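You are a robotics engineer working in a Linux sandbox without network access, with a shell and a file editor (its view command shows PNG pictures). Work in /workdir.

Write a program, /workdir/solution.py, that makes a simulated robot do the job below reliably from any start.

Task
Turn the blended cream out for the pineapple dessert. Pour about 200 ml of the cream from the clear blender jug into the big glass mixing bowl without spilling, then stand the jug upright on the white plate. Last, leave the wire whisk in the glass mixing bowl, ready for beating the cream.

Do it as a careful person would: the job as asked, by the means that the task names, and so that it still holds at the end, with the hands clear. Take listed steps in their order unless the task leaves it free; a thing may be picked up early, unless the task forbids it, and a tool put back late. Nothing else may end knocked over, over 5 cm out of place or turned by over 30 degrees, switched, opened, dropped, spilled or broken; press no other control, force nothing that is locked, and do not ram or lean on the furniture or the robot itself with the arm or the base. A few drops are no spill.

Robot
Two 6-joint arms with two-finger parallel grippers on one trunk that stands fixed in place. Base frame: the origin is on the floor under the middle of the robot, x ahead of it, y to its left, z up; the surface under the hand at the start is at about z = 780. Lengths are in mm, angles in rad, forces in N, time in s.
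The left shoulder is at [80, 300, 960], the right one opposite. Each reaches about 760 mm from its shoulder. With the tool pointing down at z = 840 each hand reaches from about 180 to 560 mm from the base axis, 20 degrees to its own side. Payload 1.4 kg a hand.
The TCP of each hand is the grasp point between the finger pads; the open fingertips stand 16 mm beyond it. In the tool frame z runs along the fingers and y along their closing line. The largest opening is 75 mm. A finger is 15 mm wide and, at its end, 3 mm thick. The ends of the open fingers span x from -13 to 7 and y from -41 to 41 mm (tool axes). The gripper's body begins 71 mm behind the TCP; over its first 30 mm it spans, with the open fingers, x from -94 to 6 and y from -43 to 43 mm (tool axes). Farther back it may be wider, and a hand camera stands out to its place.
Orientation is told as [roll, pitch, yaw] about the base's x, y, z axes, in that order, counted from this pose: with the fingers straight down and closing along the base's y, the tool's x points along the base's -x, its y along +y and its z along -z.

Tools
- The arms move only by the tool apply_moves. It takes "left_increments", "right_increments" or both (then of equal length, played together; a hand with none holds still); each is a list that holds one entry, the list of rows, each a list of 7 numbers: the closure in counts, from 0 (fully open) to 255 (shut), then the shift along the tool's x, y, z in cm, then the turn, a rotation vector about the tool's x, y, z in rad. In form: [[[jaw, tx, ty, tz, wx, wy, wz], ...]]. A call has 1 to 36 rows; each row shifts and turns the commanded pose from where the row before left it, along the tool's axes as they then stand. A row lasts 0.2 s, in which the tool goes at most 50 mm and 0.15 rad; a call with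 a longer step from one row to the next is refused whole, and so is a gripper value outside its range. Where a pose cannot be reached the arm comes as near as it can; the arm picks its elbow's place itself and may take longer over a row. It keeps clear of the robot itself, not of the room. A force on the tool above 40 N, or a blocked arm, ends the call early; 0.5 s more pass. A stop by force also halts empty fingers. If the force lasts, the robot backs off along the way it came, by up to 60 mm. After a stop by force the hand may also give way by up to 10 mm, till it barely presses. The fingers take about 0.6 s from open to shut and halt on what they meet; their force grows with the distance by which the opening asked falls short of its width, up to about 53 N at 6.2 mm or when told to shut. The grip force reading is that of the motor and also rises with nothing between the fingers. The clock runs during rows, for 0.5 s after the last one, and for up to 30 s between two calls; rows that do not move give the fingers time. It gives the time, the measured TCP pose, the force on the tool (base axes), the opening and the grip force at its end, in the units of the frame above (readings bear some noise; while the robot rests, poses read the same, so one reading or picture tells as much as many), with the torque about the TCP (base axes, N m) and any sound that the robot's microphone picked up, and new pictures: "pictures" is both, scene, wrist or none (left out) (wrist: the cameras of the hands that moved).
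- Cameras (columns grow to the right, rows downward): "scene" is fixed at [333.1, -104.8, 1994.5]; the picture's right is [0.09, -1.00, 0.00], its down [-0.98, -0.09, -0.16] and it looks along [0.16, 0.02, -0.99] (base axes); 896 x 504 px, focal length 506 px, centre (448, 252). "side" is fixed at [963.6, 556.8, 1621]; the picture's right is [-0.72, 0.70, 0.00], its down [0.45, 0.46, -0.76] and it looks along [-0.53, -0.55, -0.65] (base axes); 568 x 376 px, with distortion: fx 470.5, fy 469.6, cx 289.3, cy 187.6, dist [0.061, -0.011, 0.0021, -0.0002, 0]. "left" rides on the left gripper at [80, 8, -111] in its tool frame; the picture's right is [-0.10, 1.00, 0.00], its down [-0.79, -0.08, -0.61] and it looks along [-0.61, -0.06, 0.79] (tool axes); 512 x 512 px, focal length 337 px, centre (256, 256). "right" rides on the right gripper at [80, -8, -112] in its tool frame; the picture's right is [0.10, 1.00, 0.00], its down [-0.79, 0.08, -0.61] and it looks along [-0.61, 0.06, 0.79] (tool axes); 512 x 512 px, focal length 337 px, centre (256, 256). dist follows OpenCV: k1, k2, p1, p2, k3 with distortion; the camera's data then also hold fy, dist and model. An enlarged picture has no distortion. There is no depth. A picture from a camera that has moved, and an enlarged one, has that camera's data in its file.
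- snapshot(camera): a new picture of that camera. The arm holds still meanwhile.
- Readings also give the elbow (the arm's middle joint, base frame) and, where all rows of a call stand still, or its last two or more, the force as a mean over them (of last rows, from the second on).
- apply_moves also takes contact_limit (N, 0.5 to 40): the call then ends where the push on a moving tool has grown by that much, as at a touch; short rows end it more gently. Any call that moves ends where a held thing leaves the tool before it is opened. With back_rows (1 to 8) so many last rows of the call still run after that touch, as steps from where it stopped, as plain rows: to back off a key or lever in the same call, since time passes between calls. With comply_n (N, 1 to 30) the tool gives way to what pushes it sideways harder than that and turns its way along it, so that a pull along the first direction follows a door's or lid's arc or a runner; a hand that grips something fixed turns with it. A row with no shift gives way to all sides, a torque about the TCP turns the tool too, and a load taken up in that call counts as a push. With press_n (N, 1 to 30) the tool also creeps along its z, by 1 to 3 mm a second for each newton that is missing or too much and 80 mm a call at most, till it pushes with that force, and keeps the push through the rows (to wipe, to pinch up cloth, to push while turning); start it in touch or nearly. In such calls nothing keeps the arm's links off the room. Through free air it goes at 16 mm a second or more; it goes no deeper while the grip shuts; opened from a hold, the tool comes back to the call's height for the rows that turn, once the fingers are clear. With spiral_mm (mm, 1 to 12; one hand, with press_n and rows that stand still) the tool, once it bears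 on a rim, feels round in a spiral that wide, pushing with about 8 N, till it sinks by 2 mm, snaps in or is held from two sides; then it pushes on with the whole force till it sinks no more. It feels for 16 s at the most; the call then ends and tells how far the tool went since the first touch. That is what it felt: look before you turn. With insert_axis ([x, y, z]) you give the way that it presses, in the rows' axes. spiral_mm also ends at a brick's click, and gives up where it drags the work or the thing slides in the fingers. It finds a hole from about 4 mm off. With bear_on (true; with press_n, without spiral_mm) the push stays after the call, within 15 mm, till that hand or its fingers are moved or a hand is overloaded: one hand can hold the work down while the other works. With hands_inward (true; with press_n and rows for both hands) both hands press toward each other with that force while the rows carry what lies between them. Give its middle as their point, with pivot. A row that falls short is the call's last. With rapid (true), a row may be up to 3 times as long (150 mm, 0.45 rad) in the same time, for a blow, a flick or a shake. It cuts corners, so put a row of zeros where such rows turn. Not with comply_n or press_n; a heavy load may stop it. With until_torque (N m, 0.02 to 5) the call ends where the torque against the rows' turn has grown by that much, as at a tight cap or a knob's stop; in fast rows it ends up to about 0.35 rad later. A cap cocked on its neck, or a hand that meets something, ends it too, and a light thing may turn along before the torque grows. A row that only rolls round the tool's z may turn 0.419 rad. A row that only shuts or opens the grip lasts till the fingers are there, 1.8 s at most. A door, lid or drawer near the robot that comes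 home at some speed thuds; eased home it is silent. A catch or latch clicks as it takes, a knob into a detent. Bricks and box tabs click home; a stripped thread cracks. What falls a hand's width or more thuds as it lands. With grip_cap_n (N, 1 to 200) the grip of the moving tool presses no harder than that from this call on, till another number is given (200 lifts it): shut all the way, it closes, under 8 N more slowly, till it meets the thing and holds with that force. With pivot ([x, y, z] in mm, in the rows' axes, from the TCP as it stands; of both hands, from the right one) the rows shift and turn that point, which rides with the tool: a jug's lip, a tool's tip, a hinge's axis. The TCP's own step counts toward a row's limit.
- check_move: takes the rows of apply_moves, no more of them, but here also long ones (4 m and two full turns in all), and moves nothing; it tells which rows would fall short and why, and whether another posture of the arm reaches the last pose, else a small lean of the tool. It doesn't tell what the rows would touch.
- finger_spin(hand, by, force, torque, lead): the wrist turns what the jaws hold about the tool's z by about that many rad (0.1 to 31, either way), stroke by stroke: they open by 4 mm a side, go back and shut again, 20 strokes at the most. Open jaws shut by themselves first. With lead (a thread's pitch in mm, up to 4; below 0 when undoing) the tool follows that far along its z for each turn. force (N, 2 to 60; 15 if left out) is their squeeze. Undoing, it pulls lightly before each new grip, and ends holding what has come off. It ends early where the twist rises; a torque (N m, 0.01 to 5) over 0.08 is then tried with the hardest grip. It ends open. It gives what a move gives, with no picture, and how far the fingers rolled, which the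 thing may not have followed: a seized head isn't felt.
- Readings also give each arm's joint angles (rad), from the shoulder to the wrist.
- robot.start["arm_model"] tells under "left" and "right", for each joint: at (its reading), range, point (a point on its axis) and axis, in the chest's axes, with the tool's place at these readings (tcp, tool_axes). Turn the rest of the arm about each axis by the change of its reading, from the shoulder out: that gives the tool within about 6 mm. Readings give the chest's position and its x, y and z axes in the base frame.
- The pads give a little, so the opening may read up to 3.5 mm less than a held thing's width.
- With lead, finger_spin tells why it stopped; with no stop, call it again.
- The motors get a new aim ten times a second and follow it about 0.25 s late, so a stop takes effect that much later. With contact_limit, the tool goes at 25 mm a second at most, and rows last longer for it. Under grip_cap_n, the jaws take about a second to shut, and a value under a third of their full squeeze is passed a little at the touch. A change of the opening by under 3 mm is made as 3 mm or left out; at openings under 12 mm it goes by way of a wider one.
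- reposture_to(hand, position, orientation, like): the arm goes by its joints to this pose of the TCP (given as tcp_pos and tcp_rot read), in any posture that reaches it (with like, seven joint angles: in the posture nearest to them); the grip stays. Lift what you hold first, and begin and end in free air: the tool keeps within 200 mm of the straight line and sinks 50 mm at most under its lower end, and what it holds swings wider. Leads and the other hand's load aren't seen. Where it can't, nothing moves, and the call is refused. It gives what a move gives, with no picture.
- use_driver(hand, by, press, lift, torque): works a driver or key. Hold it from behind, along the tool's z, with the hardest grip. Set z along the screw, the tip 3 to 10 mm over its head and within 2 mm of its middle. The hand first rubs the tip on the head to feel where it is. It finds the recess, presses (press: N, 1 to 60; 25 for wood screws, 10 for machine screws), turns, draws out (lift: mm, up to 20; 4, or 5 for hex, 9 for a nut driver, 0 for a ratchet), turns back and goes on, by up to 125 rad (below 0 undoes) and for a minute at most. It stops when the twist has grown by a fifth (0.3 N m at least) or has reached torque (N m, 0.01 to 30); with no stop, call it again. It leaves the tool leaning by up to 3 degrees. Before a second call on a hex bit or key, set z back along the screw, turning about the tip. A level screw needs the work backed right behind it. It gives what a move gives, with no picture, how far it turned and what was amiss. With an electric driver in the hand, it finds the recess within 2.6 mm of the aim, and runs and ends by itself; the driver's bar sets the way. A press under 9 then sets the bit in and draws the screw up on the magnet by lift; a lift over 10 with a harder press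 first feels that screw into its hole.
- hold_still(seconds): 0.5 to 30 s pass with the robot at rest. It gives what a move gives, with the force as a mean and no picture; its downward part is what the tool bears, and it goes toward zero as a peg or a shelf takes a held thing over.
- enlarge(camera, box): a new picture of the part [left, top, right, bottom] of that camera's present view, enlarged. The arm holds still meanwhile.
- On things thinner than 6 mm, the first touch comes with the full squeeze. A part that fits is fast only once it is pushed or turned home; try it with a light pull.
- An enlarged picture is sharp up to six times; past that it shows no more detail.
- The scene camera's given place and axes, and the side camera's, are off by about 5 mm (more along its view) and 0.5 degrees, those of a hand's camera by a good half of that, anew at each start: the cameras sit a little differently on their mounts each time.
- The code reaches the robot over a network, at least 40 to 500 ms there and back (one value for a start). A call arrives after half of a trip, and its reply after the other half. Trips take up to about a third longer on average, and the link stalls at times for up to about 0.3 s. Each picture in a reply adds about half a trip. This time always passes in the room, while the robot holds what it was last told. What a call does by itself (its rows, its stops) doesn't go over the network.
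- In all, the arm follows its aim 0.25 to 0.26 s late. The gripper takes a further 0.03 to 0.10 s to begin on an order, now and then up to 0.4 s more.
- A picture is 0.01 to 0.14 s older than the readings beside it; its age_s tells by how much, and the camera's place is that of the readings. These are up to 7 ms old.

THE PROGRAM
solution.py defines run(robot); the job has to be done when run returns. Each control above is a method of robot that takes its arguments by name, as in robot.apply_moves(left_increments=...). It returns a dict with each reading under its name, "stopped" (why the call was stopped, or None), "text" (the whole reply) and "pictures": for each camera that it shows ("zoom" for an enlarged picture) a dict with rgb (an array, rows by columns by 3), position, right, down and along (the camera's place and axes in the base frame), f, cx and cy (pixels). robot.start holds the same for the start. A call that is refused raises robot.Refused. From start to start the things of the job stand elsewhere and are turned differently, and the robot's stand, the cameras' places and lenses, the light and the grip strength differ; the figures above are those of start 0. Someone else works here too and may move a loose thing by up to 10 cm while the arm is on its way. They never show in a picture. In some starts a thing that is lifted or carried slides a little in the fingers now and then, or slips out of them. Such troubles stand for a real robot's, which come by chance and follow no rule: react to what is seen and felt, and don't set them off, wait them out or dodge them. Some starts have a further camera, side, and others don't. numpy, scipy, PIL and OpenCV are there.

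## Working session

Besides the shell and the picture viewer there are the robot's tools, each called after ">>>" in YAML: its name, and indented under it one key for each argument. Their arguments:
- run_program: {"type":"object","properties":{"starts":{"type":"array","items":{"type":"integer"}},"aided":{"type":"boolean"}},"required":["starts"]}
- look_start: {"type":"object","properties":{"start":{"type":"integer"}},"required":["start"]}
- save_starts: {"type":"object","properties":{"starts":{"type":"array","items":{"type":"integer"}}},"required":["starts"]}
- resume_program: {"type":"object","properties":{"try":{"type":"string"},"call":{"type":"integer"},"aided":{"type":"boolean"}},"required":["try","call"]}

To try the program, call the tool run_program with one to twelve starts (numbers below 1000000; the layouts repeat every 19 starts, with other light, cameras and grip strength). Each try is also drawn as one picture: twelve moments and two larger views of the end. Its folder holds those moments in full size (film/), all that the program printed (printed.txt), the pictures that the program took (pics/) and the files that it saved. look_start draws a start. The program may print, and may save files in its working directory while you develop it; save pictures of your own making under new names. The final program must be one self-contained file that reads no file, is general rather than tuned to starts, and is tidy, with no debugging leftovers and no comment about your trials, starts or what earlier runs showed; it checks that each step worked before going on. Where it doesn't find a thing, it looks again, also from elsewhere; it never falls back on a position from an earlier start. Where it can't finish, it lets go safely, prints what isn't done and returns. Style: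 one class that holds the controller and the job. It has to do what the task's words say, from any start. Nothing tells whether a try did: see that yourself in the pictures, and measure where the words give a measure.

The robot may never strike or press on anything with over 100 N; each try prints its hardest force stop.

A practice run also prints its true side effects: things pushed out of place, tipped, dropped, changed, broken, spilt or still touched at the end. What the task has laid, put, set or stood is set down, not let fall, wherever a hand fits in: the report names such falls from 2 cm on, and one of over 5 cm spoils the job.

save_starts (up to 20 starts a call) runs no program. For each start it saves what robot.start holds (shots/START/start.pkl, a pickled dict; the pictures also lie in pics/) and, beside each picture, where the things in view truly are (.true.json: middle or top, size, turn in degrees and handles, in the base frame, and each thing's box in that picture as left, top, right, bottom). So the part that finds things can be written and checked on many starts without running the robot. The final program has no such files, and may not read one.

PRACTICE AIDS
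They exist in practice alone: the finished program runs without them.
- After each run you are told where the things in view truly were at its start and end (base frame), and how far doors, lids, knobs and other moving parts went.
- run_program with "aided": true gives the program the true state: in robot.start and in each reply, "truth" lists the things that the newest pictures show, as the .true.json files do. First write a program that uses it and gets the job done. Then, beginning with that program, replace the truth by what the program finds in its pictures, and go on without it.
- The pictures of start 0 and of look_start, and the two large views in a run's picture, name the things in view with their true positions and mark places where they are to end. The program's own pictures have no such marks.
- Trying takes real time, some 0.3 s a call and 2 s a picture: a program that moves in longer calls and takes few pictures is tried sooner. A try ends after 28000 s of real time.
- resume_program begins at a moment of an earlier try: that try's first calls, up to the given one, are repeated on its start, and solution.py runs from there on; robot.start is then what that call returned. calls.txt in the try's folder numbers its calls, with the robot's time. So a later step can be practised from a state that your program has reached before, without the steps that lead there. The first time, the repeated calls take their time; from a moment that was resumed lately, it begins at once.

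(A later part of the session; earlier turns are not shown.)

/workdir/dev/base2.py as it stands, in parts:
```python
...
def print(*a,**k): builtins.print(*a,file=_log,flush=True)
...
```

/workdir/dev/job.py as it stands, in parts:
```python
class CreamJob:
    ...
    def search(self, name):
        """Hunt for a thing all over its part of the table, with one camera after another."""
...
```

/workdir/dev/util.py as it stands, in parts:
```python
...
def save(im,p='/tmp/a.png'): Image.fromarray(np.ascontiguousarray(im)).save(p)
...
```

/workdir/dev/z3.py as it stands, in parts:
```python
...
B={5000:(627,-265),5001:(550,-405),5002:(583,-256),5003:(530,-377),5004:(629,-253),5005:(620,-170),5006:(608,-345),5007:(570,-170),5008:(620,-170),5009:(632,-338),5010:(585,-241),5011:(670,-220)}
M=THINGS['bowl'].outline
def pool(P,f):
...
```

>>> run_program:
  starts: [5012,5013,5014,5015,5016,5017,5018,5019,5020,5021,5022,5023]

```text
start 5012: the program ran to its end; ended at 388 s after 202 calls; force stops 0; side effects: none; picture: runs/081_start5012/film.png
truly, at the start (base frame, mm): blender jug middle [562.0, -2.0, 891.0], turned 112.0 degrees; glass mixing bowl middle [565.0, -343.0, 830.0], turned -8.0 degrees; side plate middle [461.0, 344.0, 790.0], turned -82.0 degrees; whisk middle [410.0, -30.0, 807.0], turned -90.0 degrees; teaspoon middle [742.0, 224.0, 834.0], turned -75.0 degrees; small black cup middle [748.0, 195.0, 808.0], turned -90.0 degrees; drinking glass middle [758.0, -190.0, 826.0], turned -90.0 degrees; filler cap middle [715.0, 500.0, 801.0], turned -70.0 degrees; blender lid middle [715.0, 500.0, 792.0], turned -70.0 degrees
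truly, at the end (base frame, mm): blender jug middle [475.0, 323.0, 897.0], turned 124.0 degrees; glass mixing bowl middle [565.0, -343.0, 830.0], turned -8.0 degrees; side plate middle [461.0, 344.0, 790.0], turned -82.0 degrees; whisk middle [571.0, -394.0, 869.0], turned 96.0 degrees
truly, parts that move: blender speed dial turns from 0 (shut) to 135 (open) degrees: 0 at the start, 0 to 0 on the way, 0 at the end; pulse button slides from 0 (shut) to 3 (open) mm: -0 at the start, -0 to -0 on the way, -0 at the end; jug safety pin slides from 0 (shut) to 5 (open) mm: -0 at the start, -0 to -0 on the way, -0 at the end
The cream is poured (about 198 ml), the jug stands on the plate and the whisk lies in the bowl.

start 5013: the program ran to its end; ended at 534 s after 240 calls; force stops 0; side effects: none; picture: runs/081_start5013/film.png
truly, at the start (base frame, mm): blender jug middle [650.0, 50.0, 891.0], turned -90.0 degrees; glass mixing bowl middle [613.0, -195.0, 830.0], turned -6.0 degrees; side plate middle [571.0, 275.0, 790.0], turned -180.0 degrees; whisk middle [438.0, -22.0, 807.0], turned -89.0 degrees; teaspoon middle [792.0, 224.0, 834.0], turned -75.0 degrees; small black cup middle [798.0, 195.0, 808.0], turned -90.0 degrees; drinking glass middle [808.0, -190.0, 826.0], turned -90.0 degrees; filler cap middle [765.0, 500.0, 801.0], turned -70.0 degrees; blender lid middle [765.0, 500.0, 792.0], turned -70.0 degrees
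truly, at the end (base frame, mm): blender jug middle [582.0, 289.0, 897.0], turned -130.0 degrees; glass mixing bowl middle [613.0, -195.0, 830.0], turned -6.0 degrees; side plate middle [571.0, 275.0, 790.0], turned -180.0 degrees; whisk middle [621.0, -144.0, 869.0], turned -97.0 degrees
truly, parts that move: blender speed dial turns from 0 (shut) to 135 (open) degrees: 0 at the start, 0 to 0 on the way, 0 at the end; pulse button slides from 0 (shut) to 3 (open) mm: -0 at the start, -0 to -0 on the way, -0 at the end; jug safety pin slides from 0 (shut) to 5 (open) mm: -0 at the start, -0 to -0 on the way, -0 at the end
The cream is poured (about 194 ml), the jug stands on the plate and the whisk lies in the bowl.

start 5014: the program ran to its end; ended at 644 s after 270 calls; force stops 0; side effects: none; picture: runs/081_start5014/film.png
truly, at the start (base frame, mm): blender jug middle [659.0, 84.0, 891.0], turned -88.0 degrees; glass mixing bowl middle [592.0, -338.0, 830.0], turned -141.0 degrees; side plate middle [482.0, 307.0, 790.0], turned -3.0 degrees; whisk middle [429.0, 12.0, 807.0], turned 93.0 degrees; teaspoon middle [792.0, 224.0, 834.0], turned -75.0 degrees; small black cup middle [798.0, 195.0, 808.0], turned -90.0 degrees; filler cap middle [765.0, 500.0, 801.0], turned -70.0 degrees; blender lid middle [765.0, 500.0, 792.0], turned -70.0 degrees; drinking glass middle [808.0, -190.0, 826.0], turned -90.0 degrees
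truly, at the end (base frame, mm): blender jug middle [490.0, 330.0, 897.0], turned -105.0 degrees; glass mixing bowl middle [592.0, -338.0, 830.0], turned -141.0 degrees; side plate middle [482.0, 307.0, 790.0], turned -3.0 degrees; whisk middle [590.0, -288.0, 869.0], turned -85.0 degrees
truly, parts that move: blender speed dial turns from 0 (shut) to 135 (open) degrees: 0 at the start, 0 to 0 on the way, 0 at the end; pulse button slides from 0 (shut) to 3 (open) mm: -0 at the start, -0 to -0 on the way, -0 at the end; jug safety pin slides from 0 (shut) to 5 (open) mm: -0 at the start, -0 to -0 on the way, -0 at the end
The cream is poured (about 200 ml), the jug stands on the plate and the whisk lies in the bowl.

start 5015: the program ran to its end; ended at 483 s after 219 calls; force stops 0; side effects: none; picture: runs/081_start5015/film.png
truly, at the start (base frame, mm): blender jug middle [619.0, 36.0, 891.0], turned -22.0 degrees; glass mixing bowl middle [583.0, -223.0, 830.0], turned 2.0 degrees; side plate middle [485.0, 338.0, 790.0], turned 10.0 degrees; whisk middle [410.0, -30.0, 807.0], turned -90.0 degrees; teaspoon middle [742.0, 224.0, 834.0], turned -75.0 degrees; small black cup middle [748.0, 195.0, 808.0], turned -90.0 degrees; drinking glass middle [758.0, -190.0, 826.0], turned -90.0 degrees; filler cap middle [715.0, 500.0, 801.0], turned -70.0 degrees; blender lid middle [715.0, 500.0, 792.0], turned -70.0 degrees
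truly, at the end (base frame, mm): blender jug middle [488.0, 355.0, 897.0], turned -103.0 degrees; glass mixing bowl middle [583.0, -223.0, 830.0], turned 2.0 degrees; side plate middle [485.0, 338.0, 790.0], turned 10.0 degrees; whisk middle [585.0, -277.0, 866.0], turned 84.0 degrees
truly, parts that move: blender speed dial turns from 0 (shut) to 135 (open) degrees: 0 at the start, 0 to 0 on the way, 0 at the end; pulse button slides from 0 (shut) to 3 (open) mm: -0 at the start, -0 to -0 on the way, -0 at the end; jug safety pin slides from 0 (shut) to 5 (open) mm: -0 at the start, -0 to -0 on the way, -0 at the end; kitchen scale tare button slides from 0 (shut) to 2 (open) mm: -0 at the start, -0 to -0 on the way, -0 at the end
The cream is poured (about 204 ml), the jug stands on the plate and the whisk lies in the bowl.

start 5016: the program ran to its end; ended at 345 s after 157 calls; force stops 0; side effects: none; picture: runs/081_start5016/film.png
truly, at the start (base frame, mm): blender jug middle [615.0, -49.0, 891.0], turned -38.0 degrees; glass mixing bowl middle [581.0, -351.0, 830.0], turned 175.0 degrees; side plate middle [468.0, 302.0, 790.0], turned 151.0 degrees; whisk middle [372.0, -78.0, 807.0], turned -91.0 degrees; filler cap middle [715.0, 450.0, 801.0], turned -70.0 degrees; blender lid middle [715.0, 450.0, 792.0], turned -70.0 degrees; drinking glass middle [758.0, -240.0, 826.0], turned -90.0 degrees; teaspoon middle [742.0, 174.0, 834.0], turned -75.0 degrees; small black cup middle [748.0, 145.0, 808.0], turned -90.0 degrees; blender speed dial middle [757.0, -41.0, 857.0], turned to 0.0 degrees (shut 0.0, open 135.0); pulse button middle [763.0, -46.0, 818.0], slid to -0.0 (shut 0.0, open 3.0)
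truly, at the end (base frame, mm): blender jug middle [448.0, 282.0, 897.0], turned 21.0 degrees; glass mixing bowl middle [581.0, -351.0, 830.0], turned 175.0 degrees; side plate middle [468.0, 302.0, 790.0], turned 151.0 degrees; whisk middle [585.0, -403.0, 869.0], turned 98.0 degrees
truly, parts that move: blender speed dial turns from 0 (shut) to 135 (open) degrees: 0 at the start, 0 to 0 on the way, 0 at the end; pulse button slides from 0 (shut) to 3 (open) mm: -0 at the start, -0 to -0 on the way, -0 at the end; jug safety pin slides from 0 (shut) to 5 (open) mm: -0 at the start, -0 to -0 on the way, -0 at the end
The cream is poured (about 197 ml), the jug stands on the plate and the whisk lies in the bowl.

start 5017: the program ran to its end; ended at 385 s after 184 calls; force stops 0; side effects: none; picture: runs/081_start5017/film.png
truly, at the start (base frame, mm): blender jug middle [624.0, -42.0, 891.0], turned -5.0 degrees; glass mixing bowl middle [563.0, -398.0, 830.0], turned -176.0 degrees; side plate middle [494.0, 236.0, 790.0], turned -89.0 degrees; whisk middle [446.0, -65.0, 807.0], turned 89.0 degrees; filler cap middle [765.0, 450.0, 801.0], turned -70.0 degrees; blender lid middle [765.0, 450.0, 792.0], turned -70.0 degrees; drinking glass middle [808.0, -240.0, 826.0], turned -90.0 degrees; teaspoon middle [792.0, 174.0, 834.0], turned -75.0 degrees; small black cup middle [798.0, 145.0, 808.0], turned -90.0 degrees
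truly, at the end (base frame, mm): blender jug middle [473.0, 220.0, 897.0], turned 18.0 degrees; glass mixing bowl middle [563.0, -398.0, 830.0], turned -176.0 degrees; side plate middle [494.0, 236.0, 790.0], turned -89.0 degrees; whisk middle [575.0, -348.0, 869.0], turned -106.0 degrees
truly, parts that move: blender speed dial turns from 0 (shut) to 135 (open) degrees: 0 at the start, 0 to 0 on the way, 0 at the end; pulse button slides from 0 (shut) to 3 (open) mm: -0 at the start, -0 to -0 on the way, -0 at the end; jug safety pin slides from 0 (shut) to 5 (open) mm: -0 at the start, -0 to -0 on the way, -0 at the end
The cream is poured (about 198 ml), the jug stands on the plate and the whisk lies in the bowl.

start 5018: the program ran to its end; ended at 348 s after 176 calls; force stops 0; side effects: none; picture: runs/081_start5018/film.png
truly, at the start (base frame, mm): blender jug middle [688.0, -39.0, 891.0], turned 9.0 degrees; glass mixing bowl middle [620.0, -270.0, 830.0], turned -90.0 degrees; side plate middle [570.0, 210.0, 790.0], turned -90.0 degrees; whisk middle [460.0, -80.0, 807.0], turned -90.0 degrees; filler cap middle [765.0, 450.0, 801.0], turned -70.0 degrees; blender lid middle [765.0, 450.0, 792.0], turned -70.0 degrees; drinking glass middle [808.0, -240.0, 826.0], turned -90.0 degrees; teaspoon middle [792.0, 174.0, 834.0], turned -75.0 degrees; small black cup middle [798.0, 145.0, 808.0], turned -90.0 degrees
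truly, at the end (base frame, mm): blender jug middle [571.0, 195.0, 897.0], turned 81.0 degrees; glass mixing bowl middle [620.0, -270.0, 830.0], turned -90.0 degrees; side plate middle [570.0, 210.0, 790.0], turned -90.0 degrees; whisk middle [641.0, -312.0, 873.0], turned 107.0 degrees
truly, parts that move: blender speed dial turns from 0 (shut) to 135 (open) degrees: 0 at the start, 0 to 0 on the way, 0 at the end; pulse button slides from 0 (shut) to 3 (open) mm: -0 at the start, -0 to -0 on the way, -0 at the end
The cream is poured (about 196 ml), the jug stands on the plate and the whisk lies in the bowl.

start 5019: the program ran to its end; ended at 420 s after 224 calls; force stops 0; side effects: none; picture: runs/081_start5019/film.png
truly, at the start (base frame, mm): blender jug middle [618.0, -21.0, 891.0], turned -1.0 degrees; glass mixing bowl middle [627.0, -265.0, 830.0], turned -2.0 degrees; side plate middle [533.0, 309.0, 790.0], turned -178.0 degrees; whisk middle [441.0, -139.0, 807.0], turned -98.0 degrees; filler cap middle [765.0, 450.0, 801.0], turned -70.0 degrees; blender lid middle [765.0, 450.0, 792.0], turned -70.0 degrees; drinking glass middle [808.0, -240.0, 826.0], turned -90.0 degrees; teaspoon middle [792.0, 174.0, 834.0], turned -75.0 degrees; small black cup middle [798.0, 145.0, 808.0], turned -90.0 degrees
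truly, at the end (base frame, mm): blender jug middle [536.0, 284.0, 897.0], turned 110.0 degrees; glass mixing bowl middle [627.0, -265.0, 830.0], turned -3.0 degrees; side plate middle [533.0, 309.0, 790.0], turned -178.0 degrees; whisk middle [631.0, -314.0, 870.0], turned 99.0 degrees
truly, parts that move: blender speed dial turns from 0 (shut) to 135 (open) degrees: 0 at the start, 0 to 0 on the way, 0 at the end; pulse button slides from 0 (shut) to 3 (open) mm: -0 at the start, -0 to -0 on the way, -0 at the end; jug safety pin slides from 0 (shut) to 5 (open) mm: -0 at the start, -0 to -0 on the way, -0 at the end
The cream is poured (about 204 ml), the jug stands on the plate and the whisk lies in the bowl.

start 5020: the program ran to its end; ended at 321 s after 163 calls; force stops 0; side effects: none; picture: runs/081_start5020/film.png
truly, at the start (base frame, mm): blender jug middle [624.0, -20.0, 891.0], turned 76.0 degrees; glass mixing bowl middle [550.0, -405.0, 830.0], turned 15.0 degrees; side plate middle [482.0, 248.0, 790.0], turned -104.0 degrees; whisk middle [410.0, -80.0, 807.0], turned -90.0 degrees; filler cap middle [715.0, 450.0, 801.0], turned -70.0 degrees; blender lid middle [715.0, 450.0, 792.0], turned -70.0 degrees; drinking glass middle [758.0, -240.0, 826.0], turned -90.0 degrees; teaspoon middle [742.0, 174.0, 834.0], turned -75.0 degrees; small black cup middle [748.0, 145.0, 808.0], turned -90.0 degrees; blender speed dial middle [757.0, -41.0, 857.0], turned to 0.0 degrees (shut 0.0, open 135.0); pulse button middle [763.0, -46.0, 818.0], slid to -0.0 (shut 0.0, open 3.0)
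truly, at the end (base frame, mm): blender jug middle [468.0, 209.0, 897.0], turned 84.0 degrees; glass mixing bowl middle [550.0, -405.0, 830.0], turned 15.0 degrees; side plate middle [482.0, 248.0, 790.0], turned -104.0 degrees; whisk middle [550.0, -457.0, 869.0], turned 86.0 degrees
truly, parts that move: blender speed dial turns from 0 (shut) to 135 (open) degrees: 0 at the start, 0 to 0 on the way, 0 at the end; pulse button slides from 0 (shut) to 3 (open) mm: -0 at the start, -0 to -0 on the way, -0 at the end
The cream is poured (about 206 ml), the jug stands on the plate and the whisk lies in the bowl.

start 5021: the program ran to its end; ended at 303 s after 140 calls; force stops 0; side effects: none; picture: runs/081_start5021/film.png
truly, at the start (base frame, mm): blender jug middle [638.0, 4.0, 891.0], turned -79.0 degrees; glass mixing bowl middle [583.0, -256.0, 830.0], turned 177.0 degrees; side plate middle [457.0, 320.0, 790.0], turned -130.0 degrees; whisk middle [410.0, -30.0, 807.0], turned -90.0 degrees; teaspoon middle [742.0, 224.0, 834.0], turned -75.0 degrees; small black cup middle [748.0, 195.0, 808.0], turned -90.0 degrees; filler cap middle [715.0, 500.0, 801.0], turned -70.0 degrees; drinking glass middle [758.0, -190.0, 826.0], turned -90.0 degrees; blender lid middle [715.0, 500.0, 792.0], turned -70.0 degrees
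truly, at the end (base frame, mm): blender jug middle [442.0, 310.0, 897.0], turned 16.0 degrees; glass mixing bowl middle [583.0, -256.0, 830.0], turned 177.0 degrees; side plate middle [457.0, 320.0, 790.0], turned -130.0 degrees; whisk middle [600.0, -299.0, 872.0], turned 107.0 degrees
truly, parts that move: blender speed dial turns from 0 (shut) to 135 (open) degrees: 0 at the start, 0 to 0 on the way, 0 at the end; pulse button slides from 0 (shut) to 3 (open) mm: -0 at the start, -0 to -0 on the way, -0 at the end; jug safety pin slides from 0 (shut) to 5 (open) mm: -0 at the start, -0 to -0 on the way, -0 at the end
The cream is poured (about 209 ml), the jug stands on the plate and the whisk lies in the bowl.

start 5022: the program ran to its end; ended at 351 s after 194 calls; force stops 0; side effects: none; picture: runs/081_start5022/film.png
truly, at the start (base frame, mm): blender jug middle [590.0, -31.0, 891.0], turned -66.0 degrees; glass mixing bowl middle [530.0, -377.0, 830.0], turned 166.0 degrees; side plate middle [481.0, 249.0, 790.0], turned 165.0 degrees; whisk middle [410.0, -80.0, 807.0], turned -90.0 degrees; filler cap middle [715.0, 450.0, 801.0], turned -70.0 degrees; blender lid middle [715.0, 450.0, 792.0], turned -70.0 degrees; drinking glass middle [758.0, -240.0, 826.0], turned -90.0 degrees; teaspoon middle [742.0, 174.0, 834.0], turned -75.0 degrees; small black cup middle [748.0, 145.0, 808.0], turned -90.0 degrees; blender speed dial middle [757.0, -41.0, 857.0], turned to 0.0 degrees (shut 0.0, open 135.0)
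truly, at the end (base frame, mm): blender jug middle [457.0, 234.0, 897.0], turned 24.0 degrees; glass mixing bowl middle [530.0, -377.0, 830.0], turned 166.0 degrees; side plate middle [481.0, 249.0, 790.0], turned 165.0 degrees; whisk middle [568.0, -339.0, 866.0], turned -134.0 degrees
truly, parts that move: blender speed dial turns from 0 (shut) to 135 (open) degrees: 0 at the start, 0 to 0 on the way, 0 at the end; jug safety pin slides from 0 (shut) to 5 (open) mm: -0 at the start, -0 to -0 on the way, -0 at the end; pulse button slides from 0 (shut) to 3 (open) mm: -0 at the start, -0 to -0 on the way, -0 at the end
The cream is poured (about 196 ml), the jug stands on the plate and the whisk lies in the bowl.

start 5023: the program ran to its end; ended at 664 s after 297 calls; force stops 0; side effects: none; picture: runs/081_start5023/film.png
truly, at the start (base frame, mm): blender jug middle [649.0, 1.0, 891.0], turned -175.0 degrees; glass mixing bowl middle [629.0, -253.0, 830.0], turned 1.0 degrees; side plate middle [629.0, 239.0, 790.0], turned -169.0 degrees; whisk middle [445.0, -45.0, 807.0], turned 83.0 degrees; teaspoon middle [792.0, 224.0, 834.0], turned -75.0 degrees; small black cup middle [798.0, 195.0, 808.0], turned -90.0 degrees; filler cap middle [765.0, 500.0, 801.0], turned -70.0 degrees; blender lid middle [765.0, 500.0, 792.0], turned -70.0 degrees; drinking glass middle [808.0, -190.0, 826.0], turned -90.0 degrees
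truly, at the end (base frame, mm): blender jug middle [629.0, 235.0, 897.0], turned 123.0 degrees; glass mixing bowl middle [629.0, -253.0, 830.0], turned 1.0 degrees; side plate middle [629.0, 239.0, 790.0], turned -169.0 degrees; whisk middle [611.0, -304.0, 867.0], turned 63.0 degrees
truly, parts that move: blender speed dial turns from 0 (shut) to 135 (open) degrees: 0 at the start, 0 to 0 on the way, 0 at the end; pulse button slides from 0 (shut) to 3 (open) mm: -0 at the start, -0 to -0 on the way, -0 at the end; jug safety pin slides from 0 (shut) to 5 (open) mm: -0 at the start, -0 to -0 on the way, -0 at the end
The cream is poured (about 204 ml), the jug stands on the plate and the whisk lies in the bowl.
```

```bash
cd /workdir/dev; md5sum ../solution.py ../runs/081_start5023/solution.py ../runs/080_start5000/solution.py
sed -i 's|^M=THINGS|B.update({5012:(565,-343),5013:(613,-195),5014:(592,-338),5015:(583,-223),5016:(581,-351),5017:(563,-398),5018:(620,-270),5019:(627,-265),5020:(550,-405),5021:(583,-256),5022:(530,-377),5023:(629,-253)})\nM=THINGS|' z3.py
python z3.py $(cd ../runs; ls -d 081_*)
cd /workdir/runs; python - <<'E'
import glob,re,itertools
from PIL import Image, ImageDraw
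ds=sorted(glob.glob('081_*'))
for d in ds:
    L=[l.split() for l in open(d+'/calls.txt') if l.strip()]
    s=''.join({'apply_moves':'m','enlarge':'e','snapshot':'s','hold_still':'H'}.get(l[3],'?') for l in L)
    print(d[-4:],''.join(k+(str(n) if (n:=len(list(g)))>1 else '') for k,g in itertools.groupby(s)))
W,H=480,270
im=Image.new('RGB',(W*3,H*4))
for k,d in enumerate(ds):
    c=Image.open(d+'/film.png').crop((0,620,640,980)).resize((W,H),Image.LANCZOS)
    ImageDraw.Draw(c).text((4,4),d[-4:],fill=(255,0,0))
    im.paste(c,((k%3)*W,(k//3)*H))
im.save('/tmp/ends.png')
E
```

```text
cefeadb7ac504bc06c9b1d7db908cb7b  ../solution.py
cefeadb7ac504bc06c9b1d7db908cb7b  ../runs/081_start5023/solution.py
cefeadb7ac504bc06c9b1d7db908cb7b  ../runs/080_start5000/solution.py
081_start5012  236:r77.3(0.93,steep1.00) 221:r76.2(0.89,steep1.00) 207:r76.1(0.97,steep1.00) 160:r76.0(0.97,steep1.00)
081_start5013  279:r77.5(0.76,steep0.95) 260:r76.2(0.70,steep0.34) 246:r75.6(0.91,steep0.95) 194:r75.7(0.91,steep0.95)
081_start5014  311:r77.4(0.93,steep0.97) 296:r76.0(0.99,steep0.97) 281:r75.8(1.00,steep0.97) 242:r76.2(1.00,steep0.97)
081_start5015  256:r77.1(0.89,steep0.98) 240:r75.6(0.89,steep0.98) 225:r75.3(0.92,steep0.98) 214:r75.6(0.93,steep0.98)
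081_start5016  187:r77.4(0.91,steep0.92) 172:r75.8(0.92,steep0.92) 157:r75.8(0.95,steep0.92) 155:r75.7(0.95,steep0.92)
081_start5017  218:r77.5(0.81,steep0.98) 199:r76.1(0.79,steep0.23) 183:r75.6(0.93,steep0.98) 175:r75.8(0.92,steep0.98)
081_start5018  207:r77.0(0.96,steep0.97) 192:r75.4(0.80,steep0.97) 190:r75.5(0.79,steep0.97) 175:r75.3(0.99,steep0.97)
081_start5019  257:r77.8(0.86,steep0.95) 243:r75.9(0.87,steep0.95) 228:r76.2(0.92,steep0.95) 180:r76.1(0.92,steep0.95)
081_start5020  193:r77.7(0.98,steep0.99) 178:r75.8(0.97,steep0.99) 163:r76.1(1.00,steep0.99) 161:r75.7(1.00,steep0.99)
081_start5021  167:r77.9(0.94,steep0.99) 152:r76.2(0.87,steep0.96) 137:r76.0(0.98,steep0.99) 135:r76.3(0.98,steep0.99)
081_start5022  225:r77.2(0.96,steep0.92) 210:r76.3(0.81,steep0.42) 196:r76.2(0.99,steep0.92) 182:r76.0(0.99,steep0.92)
081_start5023  339:r77.3(0.94,steep0.96) 324:r75.5(0.95,steep0.96) 322:r75.3(0.95,steep0.96) 308:r75.0(0.97,steep0.96)
5012 m4e4msme7msme5ms2em2s2eme4memsmsm13em3e2meme2mememememememeHmHe4meme4memememeHmHe2mememem10e6memsmsm7emememe4mem10e6m2smsm6e2m11e4
5013 m4e4msme7msme5ms2em2s2eme4memsmsm10ememem10e4memsmsm7eme2meme4memememememememeHmHe4meme4memeHmHe2memememem10e6memsmsm10ememememe4mem10e6m2smsm6e6m11e4
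5014 m4e4msme7msme5ms2em2s2eme4memsmsm7emem10e4memsmsm10eme2meme2mememememememeHmHe4meme4memememeHmHe2mememem10e6memsmsm7em2ememe5me3me3m10e4memsmsm7ememe2mem10e4m2smsm7e2m12e4
5015 m4e4msme7msme5ms2em2s2eme4memsmsm7em2e7meme4memememememememeHmHe4meme4mememeHmHe2mememem10e6memsmsm10ememememe4mem10e6m2smsm3e2m2smsm7e2m12e4
5016 m4e4msme7msme5ms2em2s2eme4memsmsm7eme2meme2mememememememeHmHe4meme4mememeHmHe2memememememem10e6m2smsm6e2m11e4
5017 m4e4msme7msme5ms2em2s2eme4memsmsm10ememe4meme4memememememememeHmHe4meme4mememeHmHe2memememe5mem10e8m2sm2e2m2smsm7e6m11e4
5018 m4e4msme7msme5ms2em2s2eme4memsmsm10em2em10e4memsmsm10em2e2meme4mememememememeHmHe2meme4mem10e6m2smsm6e4m11e4
5019 m4e4msme7msme5ms2em2s2eme4memsmsm7emememem10e4memsmsm7em2e2meme2mememememeHmHe4meme4memememeHmHe2m2em10e6memsmsm7ememememe4mem10e6m2smsm6e2m11e4
5020 m4e4msme7msme5ms2em2s2eme4memsmsm10em2e2meme2memememememeHmHe4meme4mememeHmHe2m2emememe4mem10e8m2smsm6e2m11e4
5021 m4e4msme7msme5ms2em2s2eme4memsmsm7eme2meme2memememememememeHmHe2mememe4mem10e8m2smsm6e2m11e4
5022 m4e4msme7msme5ms2em2s2eme4memsmsm7eme4meme4memememememeHmHe4meme4mememeHmHe2meme2mem10e6m2smsm13e3msememsmem2smsm3e2m2smsm6e2m11e4
5023 m4e4msme7msme5ms2em2s2eme4memsmsm4ememememem2em10e4memsmsm7em2e4memememe2mememememememeHmHeme3me3m10e6memsmsm7em2e2meme2mememeHmHe2meme2mememeHmHe2memememem10e4memsmsm7ememememe3mememe2mem10e4m2smsm6e4m12e4
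```

View /tmp/ends.png

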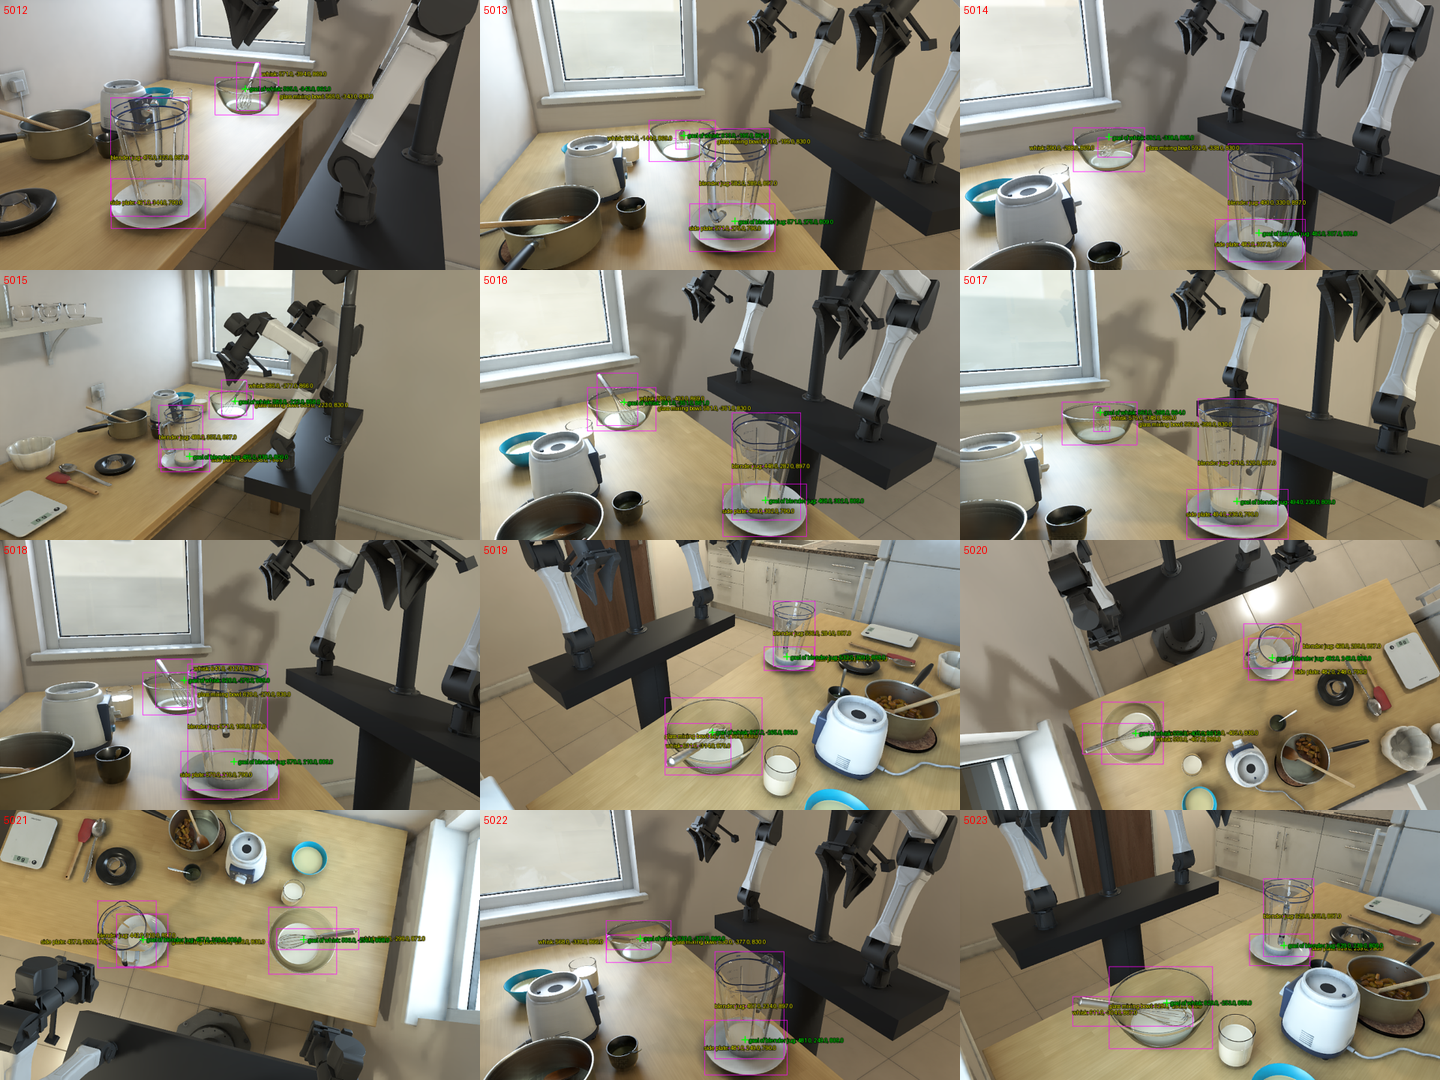

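```bash
cd /workdir/runs; python - <<'E'
import glob,re
from PIL import Image, ImageDraw
im=Image.new('RGB',(1500,500))
for row,(d,pat) in enumerate((('081_start5014','eeeeemeeemeeem{10}'),('081_start5023','HemeeemeeeM'.replace('M','m{10}')))):
    L=[l.split() for l in open(d+'/calls.txt') if l.strip()]
    s=''.join({'apply_moves':'m','enlarge':'e','snapshot':'s','hold_still':'H'}.get(l[3],'?') for l in L)
    m=re.search(pat,s); P=[p for p in sorted(glob.glob(d+'/pics/*.png')) if '/000_' not in p]
    idx=[i for i,c in enumerate(s) if c in 'es']
    print(d,m.span(),L[m.start()][1],len(P),len(idx))
    ks=[k for k,i in enumerate(idx) if m.start()<=i<m.end()]
    ks=[ks[0],ks[len(ks)//3],ks[len(ks)//2],ks[-1]]
    for c,k in enumerate(ks):
        t=Image.open(P[k]).convert('RGB').resize((375,250)); ImageDraw.Draw(t).text((4,4),d[-4:]+' '+L[idx[k]][1]+' s',fill=(255,0,0)); im.paste(t,(375*c,250*row))
im.save('/tmp/a.png')
E
```

```text
081_start5014 (178, 201) 402.3 118 118
081_start5023 (121, 141) 257.8 133 133
```

View /tmp/a.png

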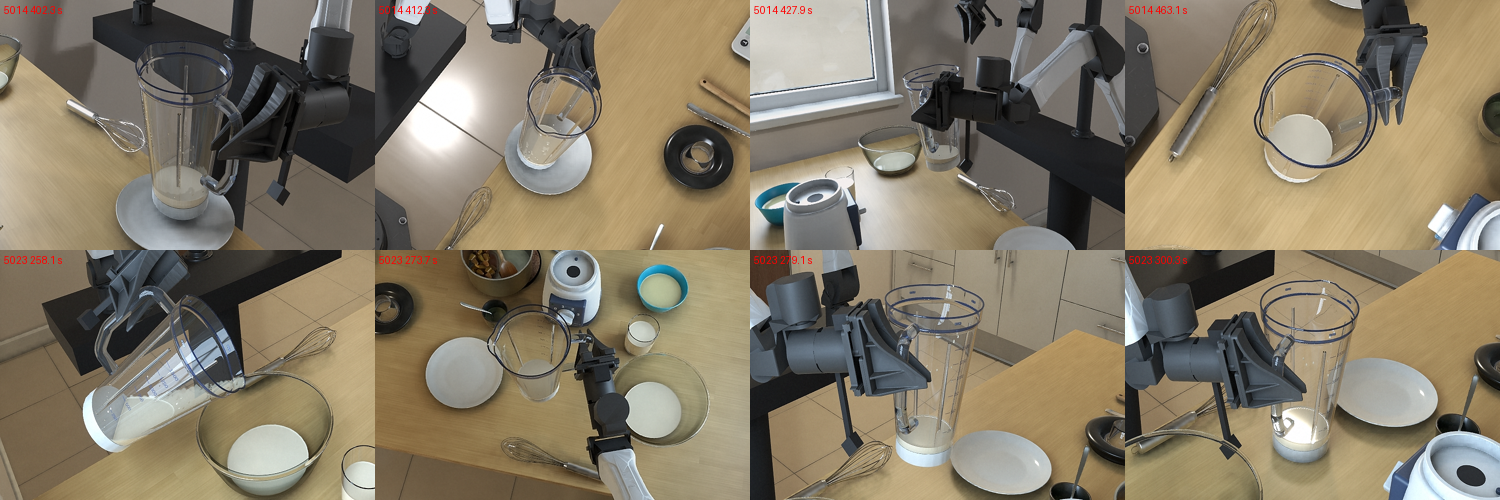

